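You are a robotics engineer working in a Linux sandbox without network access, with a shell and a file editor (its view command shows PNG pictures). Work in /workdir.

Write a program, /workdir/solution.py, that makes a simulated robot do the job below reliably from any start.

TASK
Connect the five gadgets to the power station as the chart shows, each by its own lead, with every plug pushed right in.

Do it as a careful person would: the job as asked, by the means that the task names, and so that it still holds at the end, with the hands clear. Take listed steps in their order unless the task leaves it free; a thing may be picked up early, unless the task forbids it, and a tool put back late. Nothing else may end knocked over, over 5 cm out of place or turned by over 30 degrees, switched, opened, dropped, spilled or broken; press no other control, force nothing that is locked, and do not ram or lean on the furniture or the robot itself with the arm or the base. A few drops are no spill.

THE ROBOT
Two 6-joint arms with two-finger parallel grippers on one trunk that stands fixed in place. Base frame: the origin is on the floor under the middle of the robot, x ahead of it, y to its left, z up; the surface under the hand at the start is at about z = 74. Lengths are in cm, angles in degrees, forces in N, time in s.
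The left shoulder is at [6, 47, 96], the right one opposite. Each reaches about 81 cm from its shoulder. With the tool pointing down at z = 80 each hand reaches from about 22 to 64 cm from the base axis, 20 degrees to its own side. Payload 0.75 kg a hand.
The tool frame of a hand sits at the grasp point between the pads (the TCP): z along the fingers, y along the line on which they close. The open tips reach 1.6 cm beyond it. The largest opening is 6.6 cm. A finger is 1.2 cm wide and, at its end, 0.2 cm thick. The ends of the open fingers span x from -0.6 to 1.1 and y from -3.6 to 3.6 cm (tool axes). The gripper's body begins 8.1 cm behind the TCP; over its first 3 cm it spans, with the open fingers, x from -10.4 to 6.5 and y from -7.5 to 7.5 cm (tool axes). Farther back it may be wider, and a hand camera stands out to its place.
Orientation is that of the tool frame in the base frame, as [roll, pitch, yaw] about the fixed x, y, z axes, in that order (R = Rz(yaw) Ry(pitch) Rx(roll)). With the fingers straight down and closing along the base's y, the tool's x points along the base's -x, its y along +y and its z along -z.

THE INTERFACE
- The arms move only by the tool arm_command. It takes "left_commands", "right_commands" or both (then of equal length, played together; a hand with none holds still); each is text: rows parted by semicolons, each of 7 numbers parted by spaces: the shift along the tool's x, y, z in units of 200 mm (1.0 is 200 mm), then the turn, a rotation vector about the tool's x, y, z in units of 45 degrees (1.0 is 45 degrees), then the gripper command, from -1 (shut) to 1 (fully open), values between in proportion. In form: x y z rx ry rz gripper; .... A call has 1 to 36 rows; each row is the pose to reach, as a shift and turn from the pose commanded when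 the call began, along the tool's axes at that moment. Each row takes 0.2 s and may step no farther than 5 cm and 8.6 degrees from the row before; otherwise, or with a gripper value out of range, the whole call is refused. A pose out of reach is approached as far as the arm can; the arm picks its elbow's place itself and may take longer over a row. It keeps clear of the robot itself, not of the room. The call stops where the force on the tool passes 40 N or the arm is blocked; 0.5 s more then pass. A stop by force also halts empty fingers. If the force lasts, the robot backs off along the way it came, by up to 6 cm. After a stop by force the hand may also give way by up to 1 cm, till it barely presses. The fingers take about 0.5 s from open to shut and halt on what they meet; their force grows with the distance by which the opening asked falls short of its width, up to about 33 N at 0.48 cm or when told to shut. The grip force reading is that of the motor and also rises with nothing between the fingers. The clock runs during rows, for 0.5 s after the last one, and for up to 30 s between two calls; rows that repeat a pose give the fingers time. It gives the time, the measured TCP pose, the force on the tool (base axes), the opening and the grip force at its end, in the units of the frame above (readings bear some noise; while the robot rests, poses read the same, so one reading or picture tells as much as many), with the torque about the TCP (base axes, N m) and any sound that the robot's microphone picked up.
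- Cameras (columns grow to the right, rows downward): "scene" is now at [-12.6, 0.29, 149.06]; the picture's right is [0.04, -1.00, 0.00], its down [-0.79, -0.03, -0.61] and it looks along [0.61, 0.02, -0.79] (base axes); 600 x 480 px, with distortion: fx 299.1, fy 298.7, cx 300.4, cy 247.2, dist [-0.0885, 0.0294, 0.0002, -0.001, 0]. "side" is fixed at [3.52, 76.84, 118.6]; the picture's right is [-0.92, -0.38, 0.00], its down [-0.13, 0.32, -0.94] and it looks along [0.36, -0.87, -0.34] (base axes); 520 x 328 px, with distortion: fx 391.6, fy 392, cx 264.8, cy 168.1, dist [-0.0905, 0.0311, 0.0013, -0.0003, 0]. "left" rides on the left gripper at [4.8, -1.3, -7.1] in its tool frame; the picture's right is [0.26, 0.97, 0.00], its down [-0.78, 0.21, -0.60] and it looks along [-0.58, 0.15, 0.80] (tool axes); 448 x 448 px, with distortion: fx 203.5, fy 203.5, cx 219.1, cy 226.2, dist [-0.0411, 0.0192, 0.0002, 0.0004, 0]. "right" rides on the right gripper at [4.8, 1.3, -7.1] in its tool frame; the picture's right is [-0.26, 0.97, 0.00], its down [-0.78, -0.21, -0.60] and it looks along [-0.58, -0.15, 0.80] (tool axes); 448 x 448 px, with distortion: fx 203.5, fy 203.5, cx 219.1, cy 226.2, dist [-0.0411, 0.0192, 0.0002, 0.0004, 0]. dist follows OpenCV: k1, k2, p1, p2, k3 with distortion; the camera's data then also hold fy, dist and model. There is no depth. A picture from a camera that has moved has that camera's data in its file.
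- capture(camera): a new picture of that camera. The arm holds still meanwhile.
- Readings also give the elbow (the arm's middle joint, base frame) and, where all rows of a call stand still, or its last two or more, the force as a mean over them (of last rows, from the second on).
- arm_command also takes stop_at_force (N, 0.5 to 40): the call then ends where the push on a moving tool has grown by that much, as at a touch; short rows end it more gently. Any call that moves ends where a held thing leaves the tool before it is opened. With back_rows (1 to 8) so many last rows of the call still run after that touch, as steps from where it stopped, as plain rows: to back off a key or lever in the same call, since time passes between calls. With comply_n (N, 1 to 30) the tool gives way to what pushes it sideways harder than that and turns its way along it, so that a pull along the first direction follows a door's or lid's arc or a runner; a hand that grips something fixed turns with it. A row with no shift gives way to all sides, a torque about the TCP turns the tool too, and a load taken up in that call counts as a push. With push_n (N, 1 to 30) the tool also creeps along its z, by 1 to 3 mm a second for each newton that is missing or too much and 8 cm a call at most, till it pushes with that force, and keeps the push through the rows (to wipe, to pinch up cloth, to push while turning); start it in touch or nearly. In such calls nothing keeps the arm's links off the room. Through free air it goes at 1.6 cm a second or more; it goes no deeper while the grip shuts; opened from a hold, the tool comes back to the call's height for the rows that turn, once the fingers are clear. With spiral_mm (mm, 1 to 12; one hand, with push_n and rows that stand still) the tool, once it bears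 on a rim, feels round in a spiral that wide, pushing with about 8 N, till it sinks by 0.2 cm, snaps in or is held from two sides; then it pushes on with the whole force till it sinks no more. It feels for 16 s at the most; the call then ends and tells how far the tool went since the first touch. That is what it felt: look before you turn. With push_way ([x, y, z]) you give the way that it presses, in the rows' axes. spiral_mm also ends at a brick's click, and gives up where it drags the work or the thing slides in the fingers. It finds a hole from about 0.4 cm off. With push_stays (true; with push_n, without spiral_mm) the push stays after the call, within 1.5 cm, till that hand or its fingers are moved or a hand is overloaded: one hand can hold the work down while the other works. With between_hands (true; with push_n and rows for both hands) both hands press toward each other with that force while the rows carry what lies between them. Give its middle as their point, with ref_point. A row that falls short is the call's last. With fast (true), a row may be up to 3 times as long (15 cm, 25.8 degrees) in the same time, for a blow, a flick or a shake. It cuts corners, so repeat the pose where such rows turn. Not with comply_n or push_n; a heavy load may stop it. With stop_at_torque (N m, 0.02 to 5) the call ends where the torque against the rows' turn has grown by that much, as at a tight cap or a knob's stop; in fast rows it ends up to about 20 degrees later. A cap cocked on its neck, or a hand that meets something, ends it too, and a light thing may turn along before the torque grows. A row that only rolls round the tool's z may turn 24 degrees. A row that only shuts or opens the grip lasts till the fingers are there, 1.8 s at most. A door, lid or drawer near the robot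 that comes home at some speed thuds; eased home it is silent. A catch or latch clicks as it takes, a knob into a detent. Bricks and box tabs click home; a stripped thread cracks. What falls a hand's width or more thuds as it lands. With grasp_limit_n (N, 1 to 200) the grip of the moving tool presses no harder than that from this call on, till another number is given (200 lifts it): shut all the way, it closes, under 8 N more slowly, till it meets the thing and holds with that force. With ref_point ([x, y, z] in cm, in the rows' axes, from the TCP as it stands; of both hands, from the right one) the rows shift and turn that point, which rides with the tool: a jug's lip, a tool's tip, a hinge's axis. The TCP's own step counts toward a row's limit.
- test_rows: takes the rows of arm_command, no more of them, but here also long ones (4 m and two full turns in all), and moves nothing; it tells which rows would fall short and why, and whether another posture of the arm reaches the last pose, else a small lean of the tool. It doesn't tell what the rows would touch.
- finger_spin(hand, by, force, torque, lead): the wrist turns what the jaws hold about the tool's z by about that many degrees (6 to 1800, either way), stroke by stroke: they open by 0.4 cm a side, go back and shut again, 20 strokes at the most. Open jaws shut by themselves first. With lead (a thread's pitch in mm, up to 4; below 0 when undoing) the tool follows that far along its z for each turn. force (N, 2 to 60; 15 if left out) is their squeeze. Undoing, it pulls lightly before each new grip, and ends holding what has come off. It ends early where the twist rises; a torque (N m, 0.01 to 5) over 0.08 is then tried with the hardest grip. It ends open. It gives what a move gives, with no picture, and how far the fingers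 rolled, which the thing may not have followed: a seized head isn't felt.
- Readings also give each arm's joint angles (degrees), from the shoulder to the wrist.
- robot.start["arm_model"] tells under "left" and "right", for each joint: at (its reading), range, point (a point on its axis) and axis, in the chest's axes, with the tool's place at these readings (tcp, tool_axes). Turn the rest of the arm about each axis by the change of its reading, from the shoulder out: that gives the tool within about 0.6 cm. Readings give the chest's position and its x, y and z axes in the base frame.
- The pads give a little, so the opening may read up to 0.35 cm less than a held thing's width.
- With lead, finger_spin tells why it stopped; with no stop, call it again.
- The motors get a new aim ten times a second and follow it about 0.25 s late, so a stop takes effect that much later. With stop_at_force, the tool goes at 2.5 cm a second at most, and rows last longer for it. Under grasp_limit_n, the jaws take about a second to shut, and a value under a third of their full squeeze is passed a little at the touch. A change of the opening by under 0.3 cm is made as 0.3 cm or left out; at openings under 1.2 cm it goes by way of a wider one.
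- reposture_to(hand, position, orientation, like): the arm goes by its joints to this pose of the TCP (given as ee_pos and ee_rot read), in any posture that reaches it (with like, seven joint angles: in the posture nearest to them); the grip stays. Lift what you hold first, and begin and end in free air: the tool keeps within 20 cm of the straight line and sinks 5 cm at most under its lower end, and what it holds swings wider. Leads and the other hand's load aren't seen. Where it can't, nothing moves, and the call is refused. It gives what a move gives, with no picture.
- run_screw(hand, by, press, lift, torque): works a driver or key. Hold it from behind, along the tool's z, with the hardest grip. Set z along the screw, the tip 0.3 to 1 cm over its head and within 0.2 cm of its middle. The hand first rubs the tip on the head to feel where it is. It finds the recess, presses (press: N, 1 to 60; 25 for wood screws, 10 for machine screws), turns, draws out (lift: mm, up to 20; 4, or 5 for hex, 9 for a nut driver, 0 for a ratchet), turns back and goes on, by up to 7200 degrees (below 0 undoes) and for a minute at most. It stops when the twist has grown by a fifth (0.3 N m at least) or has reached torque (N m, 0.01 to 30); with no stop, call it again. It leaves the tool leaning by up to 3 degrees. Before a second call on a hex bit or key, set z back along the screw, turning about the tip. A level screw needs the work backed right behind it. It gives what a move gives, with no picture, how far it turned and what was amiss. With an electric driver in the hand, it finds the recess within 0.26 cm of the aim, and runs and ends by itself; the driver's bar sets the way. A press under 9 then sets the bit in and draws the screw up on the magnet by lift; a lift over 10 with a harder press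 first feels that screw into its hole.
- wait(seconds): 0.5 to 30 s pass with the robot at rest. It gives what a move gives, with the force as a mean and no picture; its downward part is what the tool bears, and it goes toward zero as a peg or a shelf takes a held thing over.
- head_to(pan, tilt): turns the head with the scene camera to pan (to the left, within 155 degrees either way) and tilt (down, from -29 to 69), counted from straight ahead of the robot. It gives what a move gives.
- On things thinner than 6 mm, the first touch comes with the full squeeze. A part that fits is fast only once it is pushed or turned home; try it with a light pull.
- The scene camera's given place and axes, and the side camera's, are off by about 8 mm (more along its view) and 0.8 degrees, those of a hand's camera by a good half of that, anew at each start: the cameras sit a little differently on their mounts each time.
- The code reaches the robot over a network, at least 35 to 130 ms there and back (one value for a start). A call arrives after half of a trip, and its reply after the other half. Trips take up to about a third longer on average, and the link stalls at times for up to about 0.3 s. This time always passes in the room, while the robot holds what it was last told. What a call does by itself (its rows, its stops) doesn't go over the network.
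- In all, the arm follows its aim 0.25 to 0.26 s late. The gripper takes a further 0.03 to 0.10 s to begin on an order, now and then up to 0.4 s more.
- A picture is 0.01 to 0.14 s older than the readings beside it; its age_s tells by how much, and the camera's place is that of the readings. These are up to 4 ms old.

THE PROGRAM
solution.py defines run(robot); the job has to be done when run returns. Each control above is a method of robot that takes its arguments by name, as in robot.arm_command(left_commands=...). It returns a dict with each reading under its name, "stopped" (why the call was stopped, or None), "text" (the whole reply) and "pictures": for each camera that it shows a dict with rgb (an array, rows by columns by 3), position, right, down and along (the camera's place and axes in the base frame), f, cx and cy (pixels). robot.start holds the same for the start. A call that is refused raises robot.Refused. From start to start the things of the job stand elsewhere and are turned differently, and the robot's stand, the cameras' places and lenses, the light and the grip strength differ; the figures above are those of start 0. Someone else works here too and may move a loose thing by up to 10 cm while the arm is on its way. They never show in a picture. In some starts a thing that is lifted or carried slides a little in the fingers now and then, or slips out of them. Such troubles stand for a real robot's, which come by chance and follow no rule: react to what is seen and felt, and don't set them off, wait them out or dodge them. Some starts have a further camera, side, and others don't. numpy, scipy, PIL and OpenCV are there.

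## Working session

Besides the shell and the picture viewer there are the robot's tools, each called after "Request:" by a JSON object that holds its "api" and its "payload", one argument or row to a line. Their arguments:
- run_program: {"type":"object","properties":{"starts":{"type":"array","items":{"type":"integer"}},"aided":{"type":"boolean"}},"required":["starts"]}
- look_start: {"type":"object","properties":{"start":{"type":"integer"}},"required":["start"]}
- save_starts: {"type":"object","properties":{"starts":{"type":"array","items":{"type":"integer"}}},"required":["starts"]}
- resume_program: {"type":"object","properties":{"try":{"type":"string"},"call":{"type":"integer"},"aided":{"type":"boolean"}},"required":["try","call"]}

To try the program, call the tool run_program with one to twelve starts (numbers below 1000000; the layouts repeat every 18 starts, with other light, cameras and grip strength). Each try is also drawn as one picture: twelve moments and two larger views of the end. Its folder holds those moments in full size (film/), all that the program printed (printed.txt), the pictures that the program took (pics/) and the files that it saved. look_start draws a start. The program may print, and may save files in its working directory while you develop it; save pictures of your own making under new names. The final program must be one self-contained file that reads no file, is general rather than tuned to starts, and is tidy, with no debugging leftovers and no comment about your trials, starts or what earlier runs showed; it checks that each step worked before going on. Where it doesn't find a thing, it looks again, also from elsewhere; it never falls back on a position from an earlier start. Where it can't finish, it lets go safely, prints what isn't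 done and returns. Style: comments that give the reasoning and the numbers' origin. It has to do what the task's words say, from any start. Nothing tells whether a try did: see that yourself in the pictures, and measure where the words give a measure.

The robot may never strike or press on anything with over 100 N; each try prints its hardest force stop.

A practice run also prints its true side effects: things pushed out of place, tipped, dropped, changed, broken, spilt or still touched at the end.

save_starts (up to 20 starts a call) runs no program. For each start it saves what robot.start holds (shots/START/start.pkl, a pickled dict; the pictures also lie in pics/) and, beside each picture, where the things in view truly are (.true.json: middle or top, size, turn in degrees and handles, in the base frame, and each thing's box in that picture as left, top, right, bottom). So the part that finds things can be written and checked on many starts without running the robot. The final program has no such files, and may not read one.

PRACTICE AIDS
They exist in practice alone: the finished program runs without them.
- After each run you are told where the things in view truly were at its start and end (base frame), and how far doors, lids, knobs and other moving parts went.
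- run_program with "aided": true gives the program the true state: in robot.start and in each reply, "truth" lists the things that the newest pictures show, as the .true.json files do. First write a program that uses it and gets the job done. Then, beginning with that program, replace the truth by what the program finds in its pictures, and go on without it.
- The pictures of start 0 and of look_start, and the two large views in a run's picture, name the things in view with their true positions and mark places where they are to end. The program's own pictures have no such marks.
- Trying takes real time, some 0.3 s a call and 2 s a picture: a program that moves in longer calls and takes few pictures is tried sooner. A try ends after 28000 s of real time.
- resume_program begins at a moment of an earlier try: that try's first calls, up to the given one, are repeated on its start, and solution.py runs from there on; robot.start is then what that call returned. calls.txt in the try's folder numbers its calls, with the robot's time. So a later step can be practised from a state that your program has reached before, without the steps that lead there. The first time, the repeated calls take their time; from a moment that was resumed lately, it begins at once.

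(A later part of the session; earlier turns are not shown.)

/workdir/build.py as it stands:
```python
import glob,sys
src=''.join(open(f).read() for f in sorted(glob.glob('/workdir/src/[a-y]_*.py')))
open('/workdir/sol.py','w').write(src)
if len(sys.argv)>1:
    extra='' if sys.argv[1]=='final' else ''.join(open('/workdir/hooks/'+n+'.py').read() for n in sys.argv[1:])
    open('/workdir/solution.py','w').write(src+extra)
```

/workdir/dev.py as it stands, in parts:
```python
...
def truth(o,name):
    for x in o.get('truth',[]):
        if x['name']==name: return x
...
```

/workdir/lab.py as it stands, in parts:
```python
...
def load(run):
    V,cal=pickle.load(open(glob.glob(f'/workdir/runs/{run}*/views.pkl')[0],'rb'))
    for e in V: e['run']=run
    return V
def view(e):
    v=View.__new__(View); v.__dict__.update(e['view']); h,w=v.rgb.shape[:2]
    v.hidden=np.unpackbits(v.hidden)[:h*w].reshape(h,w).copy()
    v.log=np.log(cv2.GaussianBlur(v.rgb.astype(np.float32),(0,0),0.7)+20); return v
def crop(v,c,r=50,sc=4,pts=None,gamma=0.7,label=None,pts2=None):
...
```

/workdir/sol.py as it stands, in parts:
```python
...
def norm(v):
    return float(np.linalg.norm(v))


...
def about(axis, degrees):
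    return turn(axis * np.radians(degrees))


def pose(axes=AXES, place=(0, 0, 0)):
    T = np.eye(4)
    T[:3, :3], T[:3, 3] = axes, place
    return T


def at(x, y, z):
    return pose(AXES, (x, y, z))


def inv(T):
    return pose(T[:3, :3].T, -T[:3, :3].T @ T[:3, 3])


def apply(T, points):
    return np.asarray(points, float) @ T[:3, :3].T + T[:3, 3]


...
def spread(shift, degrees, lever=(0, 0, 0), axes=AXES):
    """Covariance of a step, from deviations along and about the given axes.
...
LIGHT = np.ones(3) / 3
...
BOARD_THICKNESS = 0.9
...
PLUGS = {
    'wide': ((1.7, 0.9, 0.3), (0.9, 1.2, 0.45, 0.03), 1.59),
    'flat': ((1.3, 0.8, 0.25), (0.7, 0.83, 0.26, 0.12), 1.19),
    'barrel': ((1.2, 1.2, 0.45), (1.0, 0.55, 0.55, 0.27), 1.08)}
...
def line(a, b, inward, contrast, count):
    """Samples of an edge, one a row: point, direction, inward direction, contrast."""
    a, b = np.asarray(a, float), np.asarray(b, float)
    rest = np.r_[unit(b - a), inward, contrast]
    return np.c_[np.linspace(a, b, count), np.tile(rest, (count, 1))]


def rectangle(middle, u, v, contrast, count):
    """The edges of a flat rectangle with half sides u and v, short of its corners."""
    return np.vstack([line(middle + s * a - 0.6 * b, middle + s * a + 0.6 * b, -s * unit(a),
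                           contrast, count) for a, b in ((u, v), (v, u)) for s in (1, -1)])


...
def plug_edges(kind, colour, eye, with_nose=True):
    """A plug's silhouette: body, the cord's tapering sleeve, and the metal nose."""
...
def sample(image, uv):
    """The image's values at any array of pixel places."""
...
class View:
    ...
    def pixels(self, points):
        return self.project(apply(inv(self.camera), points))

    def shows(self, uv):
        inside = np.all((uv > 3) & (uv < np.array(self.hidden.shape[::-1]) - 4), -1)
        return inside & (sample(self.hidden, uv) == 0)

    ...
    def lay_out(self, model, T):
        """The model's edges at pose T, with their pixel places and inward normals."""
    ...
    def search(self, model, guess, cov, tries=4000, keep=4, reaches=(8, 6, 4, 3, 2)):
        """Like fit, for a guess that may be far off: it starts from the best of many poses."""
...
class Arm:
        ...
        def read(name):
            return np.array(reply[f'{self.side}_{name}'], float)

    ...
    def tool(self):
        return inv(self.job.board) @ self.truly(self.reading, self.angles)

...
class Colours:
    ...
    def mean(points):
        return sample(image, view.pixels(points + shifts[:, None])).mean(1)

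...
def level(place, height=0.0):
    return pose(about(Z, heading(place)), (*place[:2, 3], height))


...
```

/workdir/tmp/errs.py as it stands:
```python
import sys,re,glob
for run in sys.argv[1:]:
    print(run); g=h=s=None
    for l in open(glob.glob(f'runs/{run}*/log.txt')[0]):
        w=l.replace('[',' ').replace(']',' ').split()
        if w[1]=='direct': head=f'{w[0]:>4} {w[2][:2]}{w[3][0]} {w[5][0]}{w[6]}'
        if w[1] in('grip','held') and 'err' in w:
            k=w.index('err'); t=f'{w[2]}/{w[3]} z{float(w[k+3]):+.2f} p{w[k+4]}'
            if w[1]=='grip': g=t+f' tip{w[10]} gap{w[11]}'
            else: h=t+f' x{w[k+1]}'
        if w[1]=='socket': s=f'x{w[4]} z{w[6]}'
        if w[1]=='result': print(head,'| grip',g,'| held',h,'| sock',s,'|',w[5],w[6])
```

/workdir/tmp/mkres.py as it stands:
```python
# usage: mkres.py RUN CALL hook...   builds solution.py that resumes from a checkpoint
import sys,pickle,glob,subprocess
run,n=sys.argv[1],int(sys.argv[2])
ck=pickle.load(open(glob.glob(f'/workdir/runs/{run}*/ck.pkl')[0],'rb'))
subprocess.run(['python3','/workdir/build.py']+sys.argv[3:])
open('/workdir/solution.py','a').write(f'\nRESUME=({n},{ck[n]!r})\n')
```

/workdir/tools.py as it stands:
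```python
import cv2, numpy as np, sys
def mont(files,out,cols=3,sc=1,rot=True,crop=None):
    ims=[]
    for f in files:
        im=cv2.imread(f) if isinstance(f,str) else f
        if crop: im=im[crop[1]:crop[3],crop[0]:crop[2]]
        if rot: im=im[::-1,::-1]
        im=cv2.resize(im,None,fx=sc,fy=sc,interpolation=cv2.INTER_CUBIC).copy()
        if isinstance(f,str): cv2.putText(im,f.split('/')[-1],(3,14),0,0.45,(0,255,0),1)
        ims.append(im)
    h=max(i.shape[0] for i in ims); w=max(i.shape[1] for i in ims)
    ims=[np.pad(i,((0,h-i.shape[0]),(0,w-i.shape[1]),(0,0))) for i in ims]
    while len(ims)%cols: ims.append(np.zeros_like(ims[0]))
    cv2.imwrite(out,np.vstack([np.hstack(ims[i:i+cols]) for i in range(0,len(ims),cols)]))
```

Request:
{"api": "resume_program", "payload": {
  "try": "019_start0",
  "call": 188,
  "aided": true
}}

```text
start 0: the program crashed; ended at 226 s after 4 calls; force stops 0; side effects: none; picture: runs/020_start0/film.png
truly, at the start (base frame, cm): red charging lead middle [27.2, -15.5, 75.1]; red wide plug middle [38.6, -12.6, 75.3], turned -90.0 degrees; red small plug middle [38.6, -18.4, 75.5], turned -90.0 degrees; yellow charging lead middle [27.2, 25.0, 75.1]; yellow wide plug middle [38.6, 27.9, 75.3], turned -90.0 degrees; yellow small plug middle [38.5, 22.1, 75.3], turned -90.0 degrees; black charging lead middle [27.2, 11.5, 75.1]; black wide plug middle [38.6, 14.4, 75.3], turned -90.0 degrees; black small plug middle [38.6, 8.6, 75.5], turned -90.0 degrees; white charging lead middle [27.2, -29.0, 75.1]; white wide plug middle [38.6, -26.1, 75.3], turned -90.0 degrees; white small plug middle [38.5, -31.9, 75.3], turned -90.0 degrees; purple charging lead middle [27.2, -2.0, 75.1]; purple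 wide plug middle [38.6, 0.9, 75.3], turned -90.0 degrees; purple small plug middle [38.5, -4.9, 75.3], turned -90.0 degrees; charging board middle [37.7, -2.0, 76.0], turned -90.0 degrees
truly, at the end (base frame, cm): red charging lead middle [37.1, -4.4, 76.3]; red wide plug middle [44.4, 8.6, 78.1], turned -89.0 degrees; red small plug middle [48.9, -15.2, 77.0], turned -89.0 degrees; yellow charging lead middle [27.2, 25.0, 75.1]; yellow wide plug middle [38.6, 27.9, 75.3], turned -90.0 degrees; yellow small plug middle [38.5, 22.1, 75.3], turned -90.0 degrees; black charging lead middle [27.2, 11.5, 75.1]; black wide plug middle [38.6, 14.4, 75.3], turned -90.0 degrees; black small plug middle [38.6, 8.6, 75.5], turned -90.0 degrees; white charging lead middle [29.1, -29.8, 75.1]; white wide plug middle [38.6, -26.1, 75.3], turned -91.0 degrees; white small plug middle [41.6, -29.9, 75.3], turned -87.0 degrees; purple charging lead middle [27.2, -2.0, 75.1]; purple wide plug middle [38.6, 0.9, 75.3], turned -90.0 degrees; purple small plug middle [38.5, -4.9, 75.3], turned -90.0 degrees; battery pack middle [51.6, -34.0, 76.9], turned -90.0 degrees
Traceback (most recent call last):
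  File "solution.py", line 1438, in run
    plug=P['ps']; job.survey(); job.find(plug); arm=job.arms[1]
                  ~~~~~~~~~~^^
  File "solution.py", line 1066, in survey
    self.note('survey', view=view)
    ~~~~~~~~~^^^^^^^^^^^^^^^^^^^^^
  File "solution.py", line 1401, in note
    keep(self,view,a[0],plug=plug and plug.name,kind=plug and plug.kind,mount=arm[0].mount if arm else None,side=arm[0].side if arm else None,board=self.board,ppose=plug and plug.pose,seated=[(p.colour,p.kind,p.housing.name,p.port) for p in self.plugs if p.state!='loose'],**kw)
    ~~~~^^^^^^^^^^^^^^^^^^^^^^^^^^^^^^^^^^^^^^^^^^^^^^^^^^^^^^^^^^^^^^^^^^^^^^^^^^^^^^^^^^^^^^^^^^^^^^^^^^^^^^^^^^^^^^^^^^^^^^^^^^^^^^^^^^^^^^^^^^^^^^^^^^^^^^^^^^^^^^^^^^^^^^^^^^^^^^^^^^^^^^^^^^^^^^^^^^^^^^^^^^^^^^^^^^^^^^^^^^^^^^^^^^^^^^^^^^^^^^^^^^^^^^^^^^^^^^^^^^^^^^^^^^^^^^
  File "solution.py", line 1393, in keep
    VIEWS.append(dict(tag=tag,n=job.robot.n,view=d,truth=dict(job.robot.fresh),tboard=truth_board(job) if job.robot.truth else None,**kw))
                                                                                      ~~~~~~~~~~~^^^^^
  File "solution.py", line 1386, in truth_board
    b=job.robot.truth['charging board']; return pose(about(Z,(b['yaw']+180)%180-90),(*b['centre'][:2],74.9))
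      ~~~~~~~~~~~~~~~^^^^^^^^^^^^^^^^^^
KeyError: 'charging board'
```

```bash
cd /workdir; python3 - <<'EOF'
import re
s=open('hooks/rec.py').read()
s=s.replace("    b=job.robot.truth['charging board']; return","    if 'charging board' not in job.robot.truth: return job.board\n    b=job.robot.truth['charging board']; return")
open('hooks/rec.py','w').write(s)
EOF
python3 tmp/mkres.py 019_start0 188 rec pop
./py -c "
from lab import *
for r in ('019_start0','019_start2','019_start3'):
  for e in load(r):
    if e['tag']=='survey':
        t=e['truth']; print(r[-1],e['n'],{k.replace(' plug',''):np.round(apply(inv(e['tboard']),t[k]['centre']),2).tolist() for k in t if k in('red small plug','black small plug','charging board')}, list(t) if e['n']>660 else '')
" | cut -c1-330 | awk 'NR%3==0'
```

```text
0 167 {'red small': [11.2, -13.2, 2.1], 'black small': [0.9, 10.6, 0.6]} 
0 285 {'red small': [10.3, -13.5, 2.2], 'black small': [0.9, 10.6, 0.6]} 
0 403 {'red small': [10.2, -13.5, 2.2], 'black small': [11.0, -22.6, 2.1]} 
0 520 {'red small': [10.2, -13.5, 2.2], 'black small': [11.0, -22.5, 2.1]} 
2 48 {'red small': [0.9, -16.4, 0.6], 'black small': [0.9, 10.6, 0.6]} 
2 222 {'red small': [11.5, -13.0, 2.2], 'black small': [0.3, 10.5, 0.6]} 
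2 362 {'red small': [11.5, -13.0, 2.2], 'black small': [11.1, -22.6, 2.1]} 
2 445 {'red small': [11.5, -13.0, 2.2], 'black small': [11.1, -22.6, 2.1]} 
2 762 {'red small': [11.9, -12.8, 2.2], 'black small': [11.3, -22.5, 2.2]} ['red charging lead', 'red wide plug', 'red small plug', 'yellow charging lead', 'yellow wide plug', 'yellow small plug', 'black charging lead', 'black wide plug', 'black small plug', 'white charging lead', 'white wide plug', 'white small plug', 'purple c
3 214 {'red small': [11.6, -13.2, 2.2], 'black small': [0.9, 10.6, 0.6]} 
3 337 {'red small': [11.6, -13.2, 2.2], 'black small': [0.9, 10.6, 0.6]} 
3 580 {'red small': [11.6, -13.2, 2.2], 'black small': [11.2, -22.6, 2.2]} 
3 745 {'red small': [11.5, -13.2, 2.2], 'black small': [11.1, -22.5, 2.2]} ['red charging lead', 'red wide plug', 'red small plug', 'yellow charging lead', 'yellow wide plug', 'yellow small plug', 'black charging lead', 'black wide plug', 'black small plug', 'white charging lead', 'white wide plug', 'white small plug', 'purple c
```

Request:
{"api": "resume_program", "payload": {
  "try": "019_start0",
  "call": 188,
  "aided": true
}}

```text
start 0: the program ran to its end; ended at 258 s after 55 calls; force stops 0; side effects: ch purple b is still touched; picture: runs/021_start0/film.png
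truly, at the start (base frame, cm): red charging lead middle [27.2, -15.5, 75.1]; red wide plug middle [38.6, -12.6, 75.3], turned -90.0 degrees; red small plug middle [38.6, -18.4, 75.5], turned -90.0 degrees; yellow charging lead middle [27.2, 25.0, 75.1]; yellow wide plug middle [38.6, 27.9, 75.3], turned -90.0 degrees; yellow small plug middle [38.5, 22.1, 75.3], turned -90.0 degrees; black charging lead middle [27.2, 11.5, 75.1]; black wide plug middle [38.6, 14.4, 75.3], turned -90.0 degrees; black small plug middle [38.6, 8.6, 75.5], turned -90.0 degrees; white charging lead middle [27.2, -29.0, 75.1]; white wide plug middle [38.6, -26.1, 75.3], turned -90.0 degrees; white small plug middle [38.5, -31.9, 75.3], turned -90.0 degrees; purple charging lead middle [27.2, -2.0, 75.1]; purple wide plug middle [38.6, 0.9, 75.3], turned -90.0 degrees; purple small plug middle [38.5, -4.9, 75.3], turned -90.0 degrees; charging board middle [37.7, -2.0, 76.0], turned -90.0 degrees
truly, at the end (base frame, cm): red charging lead middle [35.7, -19.1, 76.0]; red wide plug middle [38.3, -7.9, 75.3], turned -61.0 degrees; red small plug middle [48.2, -15.5, 77.2], turned -83.0 degrees; yellow charging lead middle [27.2, 25.0, 75.1]; yellow wide plug middle [38.6, 27.9, 75.3], turned -90.0 degrees; yellow small plug middle [38.5, 22.1, 75.3], turned -90.0 degrees; black charging lead middle [27.2, 11.5, 75.1]; black wide plug middle [38.6, 14.4, 75.3], turned -90.0 degrees; black small plug middle [38.6, 8.6, 75.5], turned -90.0 degrees; white charging lead middle [29.1, -29.8, 75.1]; white wide plug middle [38.6, -26.1, 75.3], turned -91.0 degrees; white small plug middle [41.6, -29.9, 75.3], turned -87.0 degrees; purple charging lead middle [32.6, -19.1, 76.4]; purple wide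 plug middle [38.6, -0.4, 75.3], turned -22.0 degrees; purple small plug middle [37.7, -34.6, 80.5], turned -91.0 degrees; battery pack middle [51.6, -34.0, 76.9], turned -90.0 degrees
0 0 [-0.3  0.6 -8.5]
-5 0 [10.  14.9 -5.8]
-10 0 [10.7 14.2 -6.5]
  [224] heard: pop
-14 1 [11.1 11.6 -6.5]
-18 1 [10.3 10.8 -6. ]
-22 1 [11.1 10.5 -6.3]
-26 1 [11.1  8.3 -7.3]
-29 1 [12.   7.  -7.5]
```

```bash
cd /workdir; ./py -c "
from lab import *
ims=pickle.load(open('runs/021_start0/ims.pkl','rb')); print([i.shape for i in ims[:4]])
g=lambda i:(255*(i[:,:,::-1]/255.)**0.7).astype(np.uint8)
n=3 if ims[1].shape[0]!=448 else 2
out=[]
for k in range(4):
    out+= [cv2.resize(g(ims[n*k][150:330,150:390]),None,fx=2,fy=2,interpolation=cv2.INTER_CUBIC), cv2.resize(g(ims[n*k+1][100:260,130:370]),None,fx=2,fy=2,interpolation=cv2.INTER_CUBIC), cv2.resize(g(ims[n*k+n-1])[::-1,::-1],(360,360))]
mont(out,'tmp/b.png',3,1,rot=False)
"
```

```text
[(480, 600, 3), (328, 520, 3), (448, 448, 3), (480, 600, 3)]
```

View /workdir/tmp/b.png

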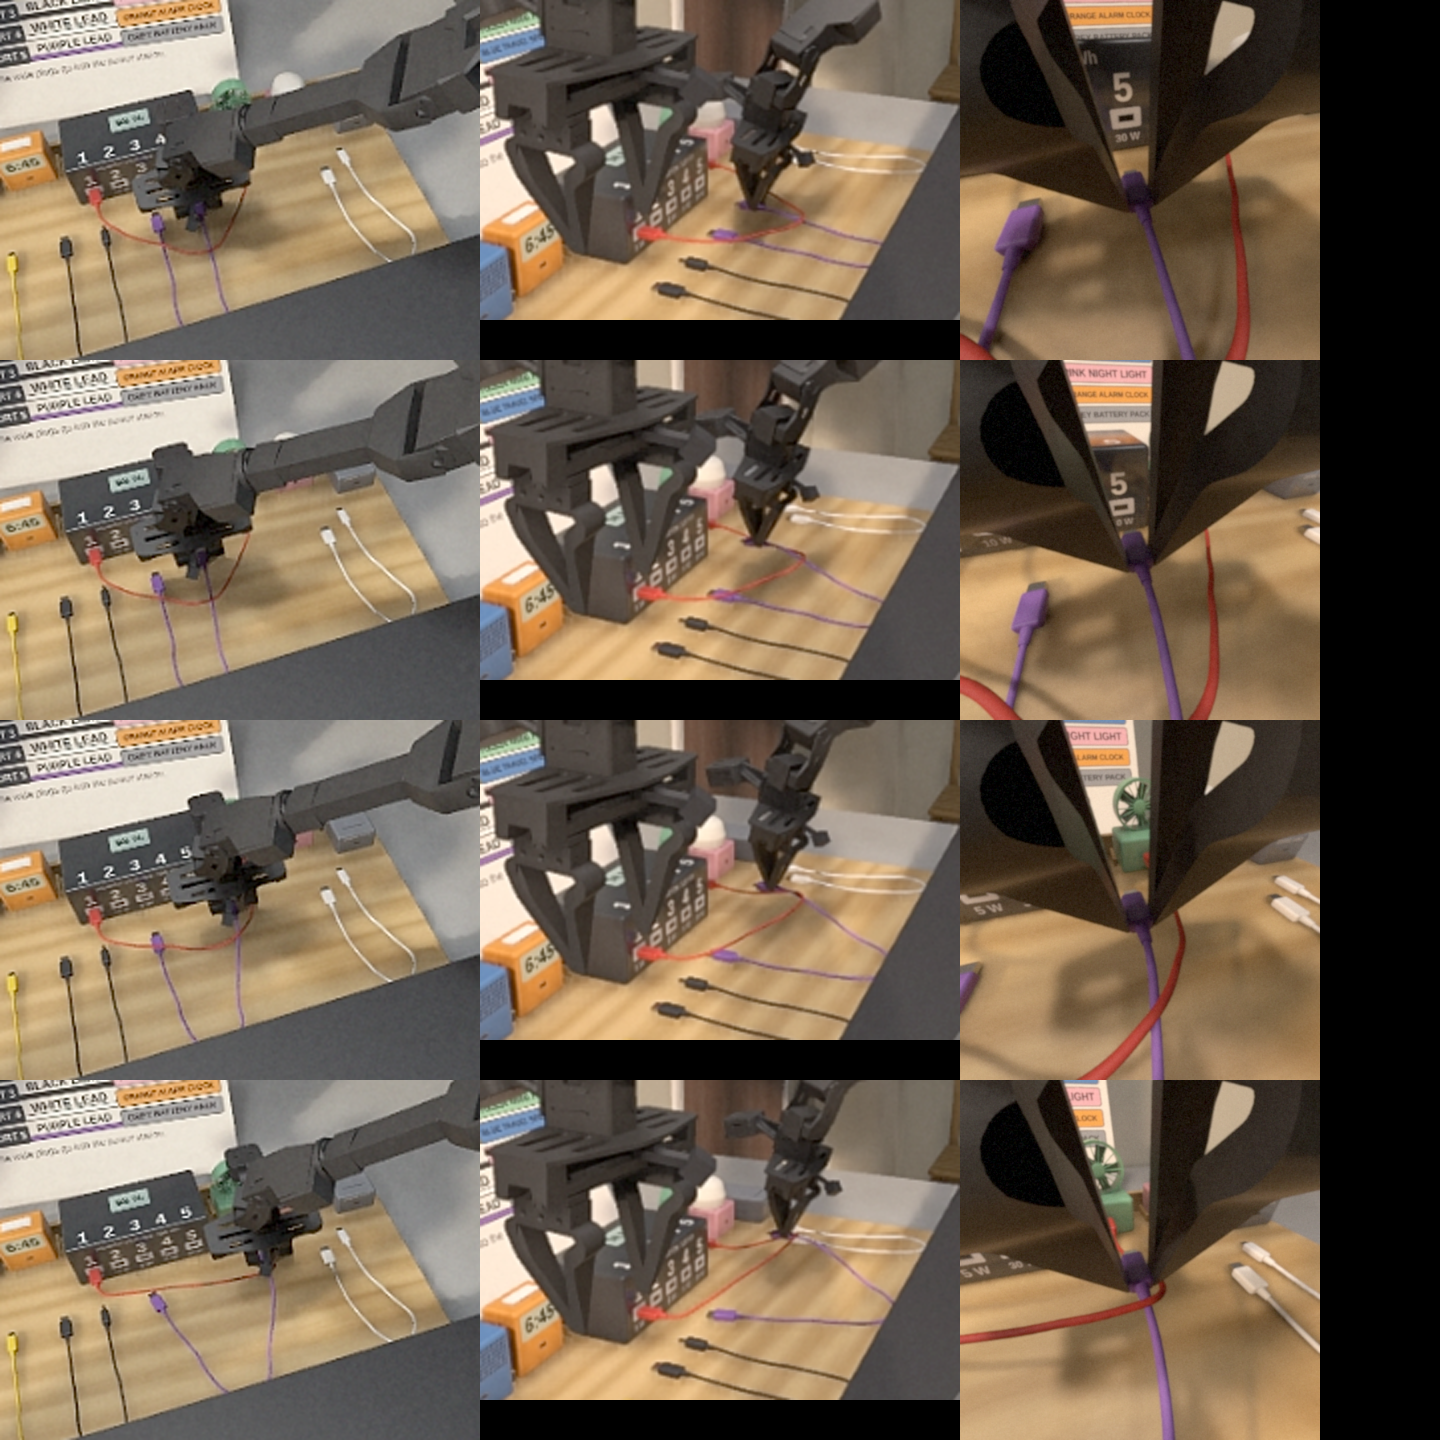

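```bash
cd /workdir; ./py tmp/errs.py 019_start0 019_start2 019_start3; cat hooks/px0.py | cut -c1-220 | head -30
```

```text
019_start0
  50 res r15 | grip 15/19 z-0.00 p-1.9 tip0.04 gap1.08 | held 15/17 z-0.20 p-1.8 x0.08 | sock x-0.12 z-0.11 | True 32
 121 rew l15 | grip 19/31 z-0.05 p2.0 tip-0.07 gap1.57 | held 20/23 z-0.07 p1.0 x0.13 | sock x-0.02 z0.03 | True 28
 193 pus r15 | grip 10/23 z-0.11 p0.1 tip-0.18 gap1.19 | held 11/21 z+0.18 p-0.1 x-0.02 | sock x0.03 z0.01 | True 23
 239 puw r15 | grip 17/31 z-0.05 p2.0 tip-0.24 gap1.57 | held 14/23 z-0.05 p-0.0 x-0.05 | sock x0.04 z-0.17 | True 28
 311 blw l15 | grip 23/31 z-0.05 p0.0 tip0.01 gap1.57 | held 15/23 z-0.04 p-2.0 x0.2 | sock x0.16 z-0.03 | True 32
 359 bls r15 | grip 7/19 z-0.01 p0.1 tip-0.12 gap1.08 | held 4/17 z+0.07 p-0.7 x-0.34 | sock x-0.17 z-0.13 | True 23
 429 yes l15 | grip 17/23 z-0.09 p-2.2 tip-0.13 gap1.19 | held 18/21 z-0.13 p-1.2 x0.49 | sock x0.1 z-0. | True 23
 475 yew l15 | grip 20/31 z+0.07 p-0.2 tip-0.03 gap1.57 | held 20/23 z-0.06 p-0.9 x0.11 | sock x-0.06 z0.02 | True 28
 522 whw r15 | grip 15/31 z-0.04 p0.1 tip0.01 gap1.57 | held 12/24 z-0.40 p1.3 x-0.19 | sock x-0.19 z-0.26 | True 28
 592 whs l15 | grip 7/23 z-0.38 p15.0 tip-0.13 gap1.19 | held 17/21 z-0.33 p11.0 x0.27 | sock x-0.21 z0.04 | False 35
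 592 whs l15 | grip 7/23 z-0.38 p15.0 tip-0.13 gap1.19 | held 17/21 z-0.37 p11.1 x0.27 | sock x0.61 z0.04 | True 35
019_start2
  50 res r15 | grip 16/19 z+0.01 p-1.1 tip0.05 gap1.08 | held 15/17 z-0.18 p-0.1 x0.32 | sock x0.02 z0. | True 28
  97 rew r20 | grip 19/30 z-0.05 p-1.8 tip0.02 gap1.6 | held 22/22 z-0.41 p-0.3 x0.36 | sock x-0.11 z-0.13 | False 35
  97 rew r20 | grip 19/30 z-0.05 p-1.8 tip0.02 gap1.6 | held 21/22 z-0.39 p2.0 x0.38 | sock x-0.02 z-0.12 | False 35
  97 rew r20 | grip 19/30 z-0.05 p-1.8 tip0.02 gap1.6 | held 21/22 z-0.39 p2.0 x0.38 | sock x-1.18 z-0.12 | False 35
 224 pus r15 | grip 18/24 z-0.00 p-0.0 tip0.06 gap1.18 | held 19/21 z+0.20 p-1.2 x-0.02 | sock x0.03 z0.07 | True 23
 270 puw r15 | grip 22/31 z-0.05 p-0.2 tip0.12 gap1.58 | held 18/23 z+0.02 p-4.0 x-0.1 | sock x-0.06 z-0.03 | True 28
 317 bls r15 | grip 13/19 z-0.00 p-1.1 tip0.08 gap1.08 | held 11/17 z+0.21 p-1.7 x-0.28 | sock x-0.03 z-0.01 | True 23
 400 yes l15 | grip 14/24 z-0.09 p0.9 tip0.01 gap1.18 | held 14/21 z-0.13 p2.0 x0.48 | sock x0.15 z0.04 | True 28
 447 yew l17 | grip 19/31 z-0.03 p-0.0 tip0.07 gap1.58 | held 14/23 z-0.10 p0.1 x0.36 | sock x-0.11 z0.01 | True 35
 496 whw r15 | grip 19/32 z-0.03 p-1.2 tip0.05 gap1.58 | held 15/23 z-0.33 p0.1 x0.17 | sock x0.04 z-0.11 | False 35
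 496 whw r15 | grip 19/32 z-0.03 p-1.2 tip0.05 gap1.58 | held 14/23 z-0.39 p-1.1 x0.3 | sock x0.09 z-0.12 | False 32
 496 whw r15 | grip 19/32 z-0.03 p-1.2 tip0.05 gap1.58 | held 14/23 z-0.38 p0.1 x0.27 | sock x0.12 z-0.13 | True 28
 630 whs l15 | grip 15/26 z-0.38 p15.1 tip0.14 gap1.18 | held 19/21 z-0.39 p15.2 x0.07 | sock x-0.34 z0.06 | False 35
 630 whs l15 | grip 15/26 z-0.38 p15.1 tip0.14 gap1.18 | held 15/21 z-0.37 p18.2 x0.22 | sock x0.41 z0.08 | False 35
 630 whs l15 | grip 15/26 z-0.38 p15.1 tip0.14 gap1.18 | held 1/21 z-0.71 p48.2 x1.13 | sock x0.51 z0.07 | False 23
019_start3
  50 res r15 | grip 13/19 z+0.01 p0.1 tip0.05 gap1.11 | held 11/17 z-0.10 p-0.1 x0.33 | sock x0.11 z0.12 | True 28
 240 pus r15 | grip 15/24 z-0.10 p-1.0 tip-0.13 gap1.2 | held 18/21 z+0.28 p-1.0 x0.07 | sock x0.15 z0.17 | True 28
 288 puw r20 | grip 20/30 z-0.05 p0.5 tip-0.11 gap1.6 | held 20/23 z-0.03 p0.8 x0.12 | sock x0.01 z-0.01 | True 35
 463 bls r21 | grip 9/18 z-0.10 p3.1 tip-0.19 gap1.11 | held 11/16 z+0.24 p2.1 x-0.16 | sock x0.13 z0.12 | True 23
 510 blw l15 | grip 15/32 z-0.14 p1.0 tip-0.15 gap1.6 | held 16/23 z-0.13 p0.9 x0.16 | sock x0.06 z-0.01 | False 35
 510 blw l15 | grip 15/32 z-0.14 p1.0 tip-0.15 gap1.6 | held 16/23 z-0.13 p0.9 x0.16 | sock x-0.65 z-0.01 | False 35
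 606 whs l15 | grip 18/26 z-0.19 p7.0 tip-0.09 gap1.2 | held 17/21 z-0.17 p8.1 x0.31 | sock x-0.08 z0.08 | True 28
 653 yew l15 | grip 17/32 z-0.05 p-0.8 tip0.01 gap1.6 | held 10/23 z+0.02 p-0.9 x0.15 | sock x0.08 z0.02 | True 32
 700 yes l15 | grip 18/26 z-0.09 p-1.9 tip-0.06 gap1.2 | held 15/21 z-0.02 p-1.9 x0.35 | sock x0.08 z0.07 | True 28
def run(robot):
    for q in MODEL: robot.start.setdefault(q,MODEL[q])
    robot.start['pictures']={s:robot.capture(camera=s)['pictures'][s] for s in ('left','right')}
    job=Job(Rec(robot)); arm=job.arms[ST['k']]
    arm.errors=np.array(ST['errors']); arm.mount=np.array(ST['mount']); job.board=np.array(ST['board']); held=np.array(ST['held']); socket=np.array(ST['socket']); arm.opening=0
    plug=Plug('black',ST['kind'],'station',3)
    miss=lambda: socket[:3,3]-apply(arm.tool()@held,plug.tip)
    print('start',miss(),arm.force,'give10',arm.give(held[:3,3],10*X)*(1,1,1,57,57,57))
    R=job.board[:3,:3]
    def cmd(step): return moved(arm.command,np.r_[R@step[:3],R@step[3:]])
    if MODE=='pn':
        way=arm.reading[:3,:3].T@R@unit(arm.give(held[:3,3],X)[:3])
        for f in (15,22,30):
            o=job.robot.arm_command(**{arm.side+'_commands':';'.join(['0 0 0 0 0 0 -1']*8)},push_n=f,push_way=[float(v) for v in way]); arm.take_readings(o)
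            print(f,miss(),arm.force,o['time'],'snap' in o['text'],o['text'][:400] if f==15 else '')
            if 'snap' in o['text']: break
    else:
        for f in eval(MODE):
            base=arm.command; top=cmd(arm.give(held[:3,3],f*X))
            ok=arm.send([top,top,top,base],pace=4.9,rest=0)
            print(f,ok,miss(),arm.force,job.robot.t,'snap' in arm.heard)
            if 'snap' in arm.heard: break
    arm.set_opening(3); print(miss())
```

```bash
cd /workdir; ./py -c "
from lab import *
for r,name,lo,hi in (('019_start3','black wide plug',530,600),('019_start2','red wide plug',120,225)):
  for e in load(r):
    t=e['truth']
    if lo<e['n']<hi and name in t and e['tag'] in('socket','survey'):
        print(r[-1],e['n'],e['tag'],np.round(apply(inv(e['tboard']),t[name]['centre']),2),t[name]['yaw'],t[name]['tilt'],e['tboard'][:2,3],e.get('socket',np.eye(4))[:3,3], [k for k in t if 'plug' not in k and 'lead' not in k])
print(t[name])
"; grep -n "heard\|STOP" runs/019_start2/printed.txt | head; sed -n '536,560p' runs/019_start3/calls.txt | tr '\n' ';'
```

```text
3 531 socket [3.  2.8 3.5] -89.0 89 [42.7  3. ] [7.98 2.98 3.2 ] ['charging board']
3 534 socket [4.1 2.9 3.4] -89.0 89 [42.7  3. ] [7.99 2.99 3.19] ['charging board']
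3 537 socket [4.6 2.9 3.3] -89.0 89 [42.7  3. ] [8.01 3.   3.19] ['charging board']
3 559 socket [5.4 3.4 3.5] -90.0 83 [42.8  3. ] [7.3  3.33 3.19] ['charging board']
3 580 survey [4.9 2.7 0.5] -54.0 87 [42.8  3. ] [0. 0. 0.] ['travel speaker']
2 121 socket [ 3.8 10.6  3.4] -89.0 90 [37.7 -7. ] [ 7.87 10.71  3.05] ['charging board']
2 124 socket [ 4.3 10.6  3.5] -89.0 90 [37.7 -7. ] [ 7.84 10.75  3.07] ['charging board']
2 146 socket [ 3.2 10.7  1.5] -88.0 86 [37.7 -7. ] [ 8.13 10.66  3.  ] ['charging board']
2 148 socket [ 0.  10.4  4.6] -90.0 89 [37.7 -7. ] [ 8.01 10.59  3.08] ['charging board']
2 151 socket [ 1.  10.5  4.7] -89.0 89 [37.7 -7. ] [ 8.02 10.62  3.04] ['charging board']
2 154 socket [ 2.7 10.5  3.6] -89.0 88 [37.7 -7. ] [ 8.01 10.65  3.03] ['charging board']
2 157 socket [ 3.9 10.4  3.5] -90.0 88 [37.7 -7. ] [ 7.95 10.65  3.06] ['charging board']
2 160 socket [ 4.5 10.5  3.6] -90.0 88 [37.7 -7. ] [ 7.93 10.69  3.08] ['charging board']
2 181 socket [ 5.2 10.1  3.3] -90.0 87 [37.7 -7. ] [ 6.77 10.27  3.08] ['power station']
2 198 survey [ 6.1 10.3  3.3] -88.0 87 [37.7 -7. ] [0. 0. 0.] ['battery pack']
2 222 survey [ 6.1 10.3  3.3] -88.0 87 [37.7 -7. ] [0. 0. 0.] ['battery pack']
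{'name': 'red wide plug', 'centre': [45.0, 3.5, 78.0], 'size': [1.7, 0.9, 4.4], 'yaw': -88.0, 'tilt': 92, 'foot_top_z': [77.5, 78.6]}
4:  [134] STOP stopped in row 3 (right hand): the force on the tool passed 
5:  [135] STOP stopped in row 4 (right hand): the force on the tool passed 
6:  [138] STOP stopped in row 3 (right hand): the force on the tool passed 
7:  [140] STOP stopped in row 3 (right hand): the force on the tool passed 
8:  [142] STOP stopped in row 4 (right hand): the force on the tool passed 
11:  [170] STOP stopped in row 3 (right hand): the force on the tool passed 
12:  [172] STOP stopped in row 3 (right hand): the force on the tool passed 
13:  [174] STOP stopped in row 3 (right hand): the force on the tool passed 
14:  [177] STOP stopped in row 4 (right hand): the force on the tool passed 
17:  [190] STOP stopped in row 4 (right hand): the force on the tool passed 
536 682.6 s arm_command;537 682.7 s capture;538 683.8 s arm_command;539 684.9 s arm_command;540 685.9 s arm_command;541 687.0 s arm_command;542 688.0 s arm_command;543 689.1 s arm_command;544 690.5 s arm_command;545 693.0 s arm_command;546 694.4 s arm_command;547 695.9 s arm_command;548 697.1 s arm_command;549 698.2 s arm_command;550 699.3 s arm_command;551 700.4 s arm_command;552 701.8 s arm_command;553 702.9 s arm_command;554 704.3 s arm_command;555 705.5 s arm_command;556 706.6 s arm_command;557 707.9 s arm_command;558 709.9 s arm_command;559 710.0 s capture;560 711.2 s arm_command;
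```

```bash
cd /workdir; cat > tmp/card.py <<'EOF'
from lab import *
ims=[]
for r in ('019_start0','019_start2','019_start3','016_start0','015_start4'):
    try: V=[e for e in load(r) if e['tag'] in('scene','survey')]
    except Exception as ex: print(r,ex); continue
    e=V[0]; v=view(e)
    s=np.arange(36,-2,-0.1); y=np.arange(28,-28,-0.1)
    S,Yy=np.meshgrid(s,y,indexing='ij')
    P=np.stack([25.5+S*np.sin(np.radians(30)),Yy,-0.9+S*np.cos(np.radians(30))],-1)
    ims.append(sample(v.rgb,v.pixels(P))[...,::-1].copy())
ims.append(cv2.resize(v.rgb[60:250,160:440,::-1],None,fx=2,fy=2,interpolation=cv2.INTER_CUBIC))
mont(ims,'tmp/b.png',3,1,rot=False)
EOF
./py tmp/card.py
```

```text
(no output)
```

View /workdir/tmp/b.png

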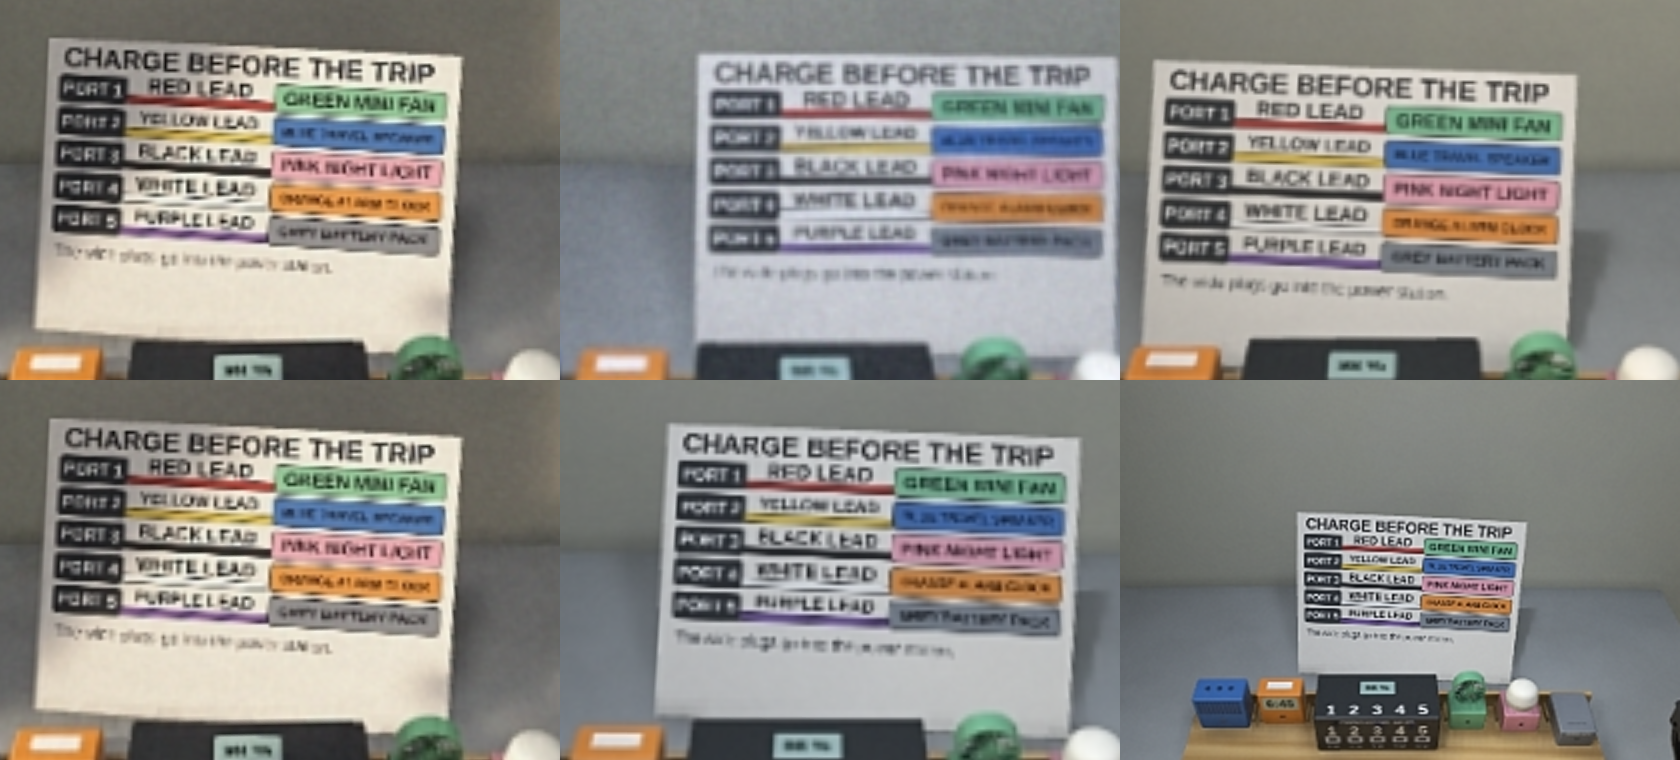

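```bash
cd /workdir; cat > src/f2_chart.py <<'EOF'

# ----------------------------------------------------------------- the chart

# The card leans back by 30 degrees behind the board. In its frame x points into it, y left
# and z up along it from its foot. Each row, from port 1 down, holds a dark box with the
# port's number, a bar in the lead's colour and a box in the gadget's colour.
CARD_SIZE = (41.0, 31.2)
ROWS = 26.2 - 3.3 * np.arange(5)
PORT_BOX, BAR, GADGET_BOX = (19.6, 12.5), (11.0, -0.8), (-2.2, -19.3)       # from y, to y
BAR_BELOW = 0.75
# Log R, G, B of the inks less those of the paper.
LEAD_INKS = {'red': (-0.4, -1.2, -1.2), 'yellow': (-0.1, -0.2, -0.9), 'black': (-1.2, -1.2, -1.2),
             'white': (-0.2, -0.2, -0.2), 'purple': (-0.5, -0.9, -0.3)}
GADGET_INKS = {'fan': (-0.7, -0.2, -0.5), 'speaker': (-1.1, -0.6, -0.1),
               'night light': (0, -0.4, -0.2), 'clock': (0, -0.5, -1.2), 'battery': (-0.6, -0.6, -0.5)}


def chart_edges(eye):
    width, height = CARD_SIZE
    edges = [line((0, s * width / 2, 12), (0, s * width / 2, height - 1), -s * Y, LIGHT, 10)
             for s in (1, -1)]
    edges.append(line((0, 1 - width / 2, height), (0, width / 2 - 1, height), -Z, LIGHT, 20))
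    for z, (left, right) in itertools.product(ROWS, (PORT_BOX, GADGET_BOX)):
        edges.append(rectangle(np.array([0, (left + right) / 2, z]), (left - right) / 2 * Y,
                               1.3 * Z, -LIGHT, 3))
    return np.vstack(edges)


def read_chart(view):
    """The lead and the gadget of ports 1 to 5, or None if the picture leaves any doubt."""
    card = view.search(chart_edges, pose(about(Y, 30), (25.5, 0, -BOARD_THICKNESS)),
                       spread((3, 7, 0.3), (0.3, 1, 6)), 40000, 12, (4, 3, 2, 2))
    if card.share < 0.5:
        return None

    def colour(span, z):
        points = np.linspace((0, span[0], z), (0, span[1], z), 40)
        return np.median(sample(view.log, view.pixels(apply(card.pose, points))), 0)

    def names(inks, span, offsets):
        paper = colour(span, ROWS[-1] - 6)
        seen = [np.mean([colour(span, z + dz) for dz in offsets], 0) - paper for z in ROWS]
        DBG.append((card,np.array(seen)))
        ranked = sorted((norm(np.array([inks[name] for name in order]) - seen), order)
                        for order in itertools.permutations(inks))
        return ranked[0][1] if ranked[0][0] < 0.8 * ranked[1][0] else None

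    leads, gadgets = names(LEAD_INKS, BAR, [-BAR_BELOW]), names(GADGET_INKS, GADGET_BOX, (0.8, -0.8))
    return list(zip(leads, gadgets)) if leads and gadgets else None
DBG=[]
EOF
cat > build.py <<'EOF'
import glob,sys
src=''.join(open(f).read() for f in sorted(glob.glob('/workdir/src/[a-y]*_*.py'),key=lambda f:f.replace('_',' ')))
open('/workdir/sol.py','w').write(src)
if len(sys.argv)>1:
    extra='' if sys.argv[1]=='final' else ''.join(open('/workdir/hooks/'+n+'.py').read() for n in sys.argv[1:])
    open('/workdir/solution.py','w').write(src+extra)
EOF
python3 build.py; cat > tmp/card2.py <<'EOF'
from lab import *
ims=[]
for r in sys.argv[1:]:
    V=[e for e in load(r) if e['tag'] in('scene','survey')]
    v=view(V[0]); t=time.time(); sol.DBG.clear(); res=read_chart(v)
    if not sol.DBG: print(r,'none'); continue
    c=sol.DBG[0][0]; print(r,res and ''.join(a[0]+b[0]+' ' for a,b in res),c.agreeing,c.visible,c.pose[:3,3],round(time.time()-t,1)); print(' ',*[x for d in sol.DBG for x in d[1]])
    s=np.arange(33,5,-0.08); y=np.arange(22,-22,-0.08); S,Yy=np.meshgrid(s,y,indexing='ij')
    im=sample(v.rgb,v.pixels(apply(c.pose,np.stack([0*S,Yy,S],-1))))[...,::-1].copy()
    for p in list(chart_edges(0)[:,:3])+[(0,y,z-BAR_BELOW) for y in BAR for z in ROWS]: cv2.circle(im,(int((22-p[1])/.08),int((33-p[2])/.08)),2,(0,255,0),-1)
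    ims.append(im)
mont(ims[:4],'tmp/b.png',2,1,rot=False)
EOF
./py tmp/card2.py 019_start0 019_start2 019_start3 015_start4
```

```text
019_start0 None 139 160 [25.34  4.12 -0.56] 0.9
  [-0.46 -1.   -1.  ] [-0.18 -0.26 -0.7 ] [-1.04 -1.05 -1.06] [-0.08 -0.06 -0.04] [-0.48 -0.65 -0.35] [-0.49 -0.25 -0.39] [-0.87 -0.57 -0.22] [-0.1  -0.32 -0.22] [-0.08 -0.38 -0.79] [-0.45 -0.44 -0.39]
019_start2 None 130 160 [23.75 -6.32 -0.7 ] 0.9
  [-0.32 -0.67 -0.65] [-0.12 -0.19 -0.47] [-0.72 -0.71 -0.68] [0.   0.01 0.03] [-0.47 -0.54 -0.32] [-0.52 -0.24 -0.37] [-0.85 -0.56 -0.21] [-0.08 -0.31 -0.21] [-0.07 -0.38 -0.77] [-0.5  -0.46 -0.39]
019_start3 None 140 160 [21.51  4.58 -0.86] 0.9
  [-0.27 -0.69 -0.71] [-0.06 -0.15 -0.58] [-0.88 -0.87 -0.87] [-0.02 -0.01  0.  ] [-0.49 -0.6  -0.3 ] [-0.47 -0.18 -0.33] [-0.85 -0.54 -0.17] [-0.02 -0.27 -0.17] [-0.02 -0.35 -0.79] [-0.48 -0.43 -0.37]
015_start4 None 136 160 [25.05 -1.98 -0.91] 0.9
  [-0.32 -0.72 -0.71] [-0.1  -0.18 -0.57] [-0.9  -0.89 -0.86] [-0.01 -0.    0.01] [-0.49 -0.61 -0.31] [-0.52 -0.23 -0.36] [-0.89 -0.59 -0.24] [-0.08 -0.32 -0.22] [-0.07 -0.39 -0.78] [-0.51 -0.47 -0.4 ]
```

View /workdir/tmp/b.png

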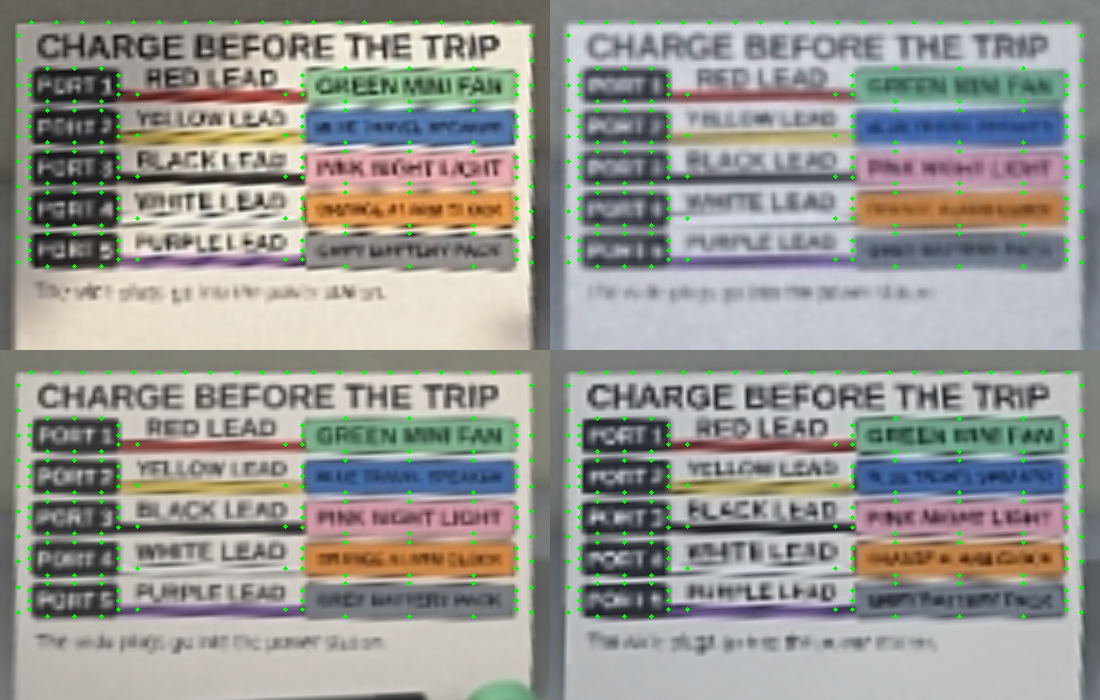

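```bash
cd /workdir; python3 - <<'EOF'
s=open('src/f2_chart.py').read()
a=s.index("# Log R, G, B"); b=s.index("def chart_edges")
s=s[:a]+'''# Log R, G, B of the inks less those of the paper, as the head's camera sees them.
LEAD_INKS = {'red': (-.33, -.75, -.75), 'yellow': (-.1, -.2, -.58), 'black': (-.9, -.9, -.9),
             'white': (0, 0, 0), 'purple': (-.48, -.6, -.32)}
GADGET_INKS = {'fan': (-.5, -.22, -.36), 'speaker': (-.86, -.56, -.21), 'battery': (-.48, -.45, -.39),
               'night light': (-.07, -.3, -.2), 'clock': (-.06, -.37, -.78)}


'''+s[b:]
s=s.replace('''        ranked = sorted((norm(np.array([inks[name] for name in order]) - seen), order)
                        for order in itertools.permutations(inks))
        return ranked[0][1] if ranked[0][0] < 0.8 * ranked[1][0] else None
''','''        ranked = []
        for order in itertools.permutations(inks):
            miss = np.array([inks[name] for name in order]) - seen
            # Blur and shadows change the brightness far more than the hue.
            ranked.append((norm(miss - 0.7 * miss.mean(1, keepdims=True)), order))
        (best, order), (second, _) = sorted(ranked)[:2]
        DBG.append((None,[round(best,2),round(second,2)]))
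        return order if best < 0.8 * second else None
''')
s=s.replace("(25.5, 0, -BOARD","(24, 0, -BOARD").replace("CARD_SIZE = (41.0, 31.2)","CARD_SIZE = (41.4, 31.2)")
open('src/f2_chart.py','w').write(s)
EOF
python3 build.py; ./py tmp/card2.py 019_start0 019_start2 019_start3 015_start4 | sed 's/\[[^]]*\] //g'
cat > tmp/pitch.py <<'EOF'
from lab import *
class A: pass
ims=[]
for r in sys.argv[1:]:
    for e in load(r):
        if e['tag']!='grip': continue
        v=view(e); col=e['plug'].split()[0]; kind=e['kind']; h=PLUGS[kind][0][1]
        model=lambda eye: plug_edges(kind,col,eye)
        T0=v.tool@e['held']; T0=level(T0,h/2); res=[]
        for p in (-10,-5,0,5,10,15,20):
            piv=np.array([1.15*np.sign(p),0,-h/2]); G=T0@at(*piv)@pose(about(Y,p))@at(*-piv)
            f=v.search(model,G,spread((0.3,0.04,0.06),(1,1.5,1),axes=G[:3,:3]),200,2,(3,2,2))
            res.append((f.agreeing,np.degrees(np.arcsin(-f.pose[2,0])),f))
        t=e['truth'].get(e['plug']); b=max(res,key=lambda x:x[0])
        print(r[-1],e['n'],e['plug'][:9],t and 90-t['tilt'],[x[0] for x in res],b[2].visible,round(b[1]))
        if col=='white' or len(ims)<6:
            ed,uv,_=v.lay_out(model,b[2].pose); ims.append(crop(v,uv.mean(0),45,3,uv[v.shows(uv)],label=f"{r[-1]} {e['n']} {t and 90-t['tilt']} {b[1]:.0f}"))
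mont(ims[:15],'tmp/b.png',5,1,rot=False)
EOF
./py tmp/pitch.py 019_start0 019_start2 019_start3 | awk '/white/ || NR%3==0'
```

```text
019_start0 rf ys bn wc pb  145 160 0.9
  0.18 0.47 0.04 0.27
019_start2 rf ys bn wc pb  140 160 0.9
  0.17 0.38 0.02 0.27
019_start3 rf ys bn wc pb  146 160 0.9
  0.06 0.43 0.06 0.28
015_start4 rf ys bn wc pb  139 160 0.9
  0.05 0.42 0.03 0.27
0 133 red wide  2 [13, 17, 19, 16, 15, 10, 9] 31 0
0 180 white sma 0 [13, 15, 14, 13, 10, 9, 8] 28 -5
0 251 purple wi 2 [14, 12, 18, 18, 18, 18, 10] 31 0
0 370 black sma 0 [9, 10, 9, 9, 4, 5, 4] 20 -5
0 486 yellow wi 0 [18, 20, 26, 26, 22, 23, 12] 31 1
0 533 white wid 0 [15, 15, 14, 14, 15, 5, 7] 36 -10
0 582 white sma 0 [18, 15, 14, 13, 11, 11, 11] 29 -10
0 604 white sma 15 [9, 12, 12, 11, 16, 14, 4] 19 10
2 211 white sma -1 [18, 18, 17, 11, 13, 8, 4] 29 -9
2 329 black sma -1 [5, 8, 14, 12, 3, 1, 0] 19 0
2 458 yellow wi 0 [18, 19, 21, 20, 16, 16, 16] 31 0
2 507 white wid -1 [17, 15, 19, 16, 16, 9, 12] 32 0
2 620 white sma 1 [19, 16, 17, 16, 14, 9, 12] 29 -10
2 642 white sma 15 [13, 17, 17, 16, 13, 10, 8] 28 -5
3 134 red wide  -1 [24, 26, 24, 23, 19, 16, 11] 34 -4
3 203 red wide  -1 [19, 18, 22, 24, 23, 14, 13] 32 6
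3 227 white sma -2 [21, 20, 18, 13, 11, 9, 6] 30 -10
3 300 purple wi 0 [17, 17, 24, 25, 23, 17, 10] 30 6
3 352 white wid -1 [23, 22, 21, 19, 14, 10, 10] 37 -10
3 375 white wid 18 [10, 13, 15, 15, 18, 17, 16] 30 11
3 398 white wid 19 [6, 9, 6, 12, 16, 16, 15] 27 12
3 521 black wid 1 [12, 16, 16, 17, 12, 11, 8] 30 5
3 595 white sma 0 [18, 16, 14, 11, 11, 6, 4] 28 -10
3 617 white sma 7 [14, 15, 18, 16, 17, 9, 9] 26 0
3 664 yellow wi -1 [18, 18, 21, 23, 15, 11, 12] 30 4
```

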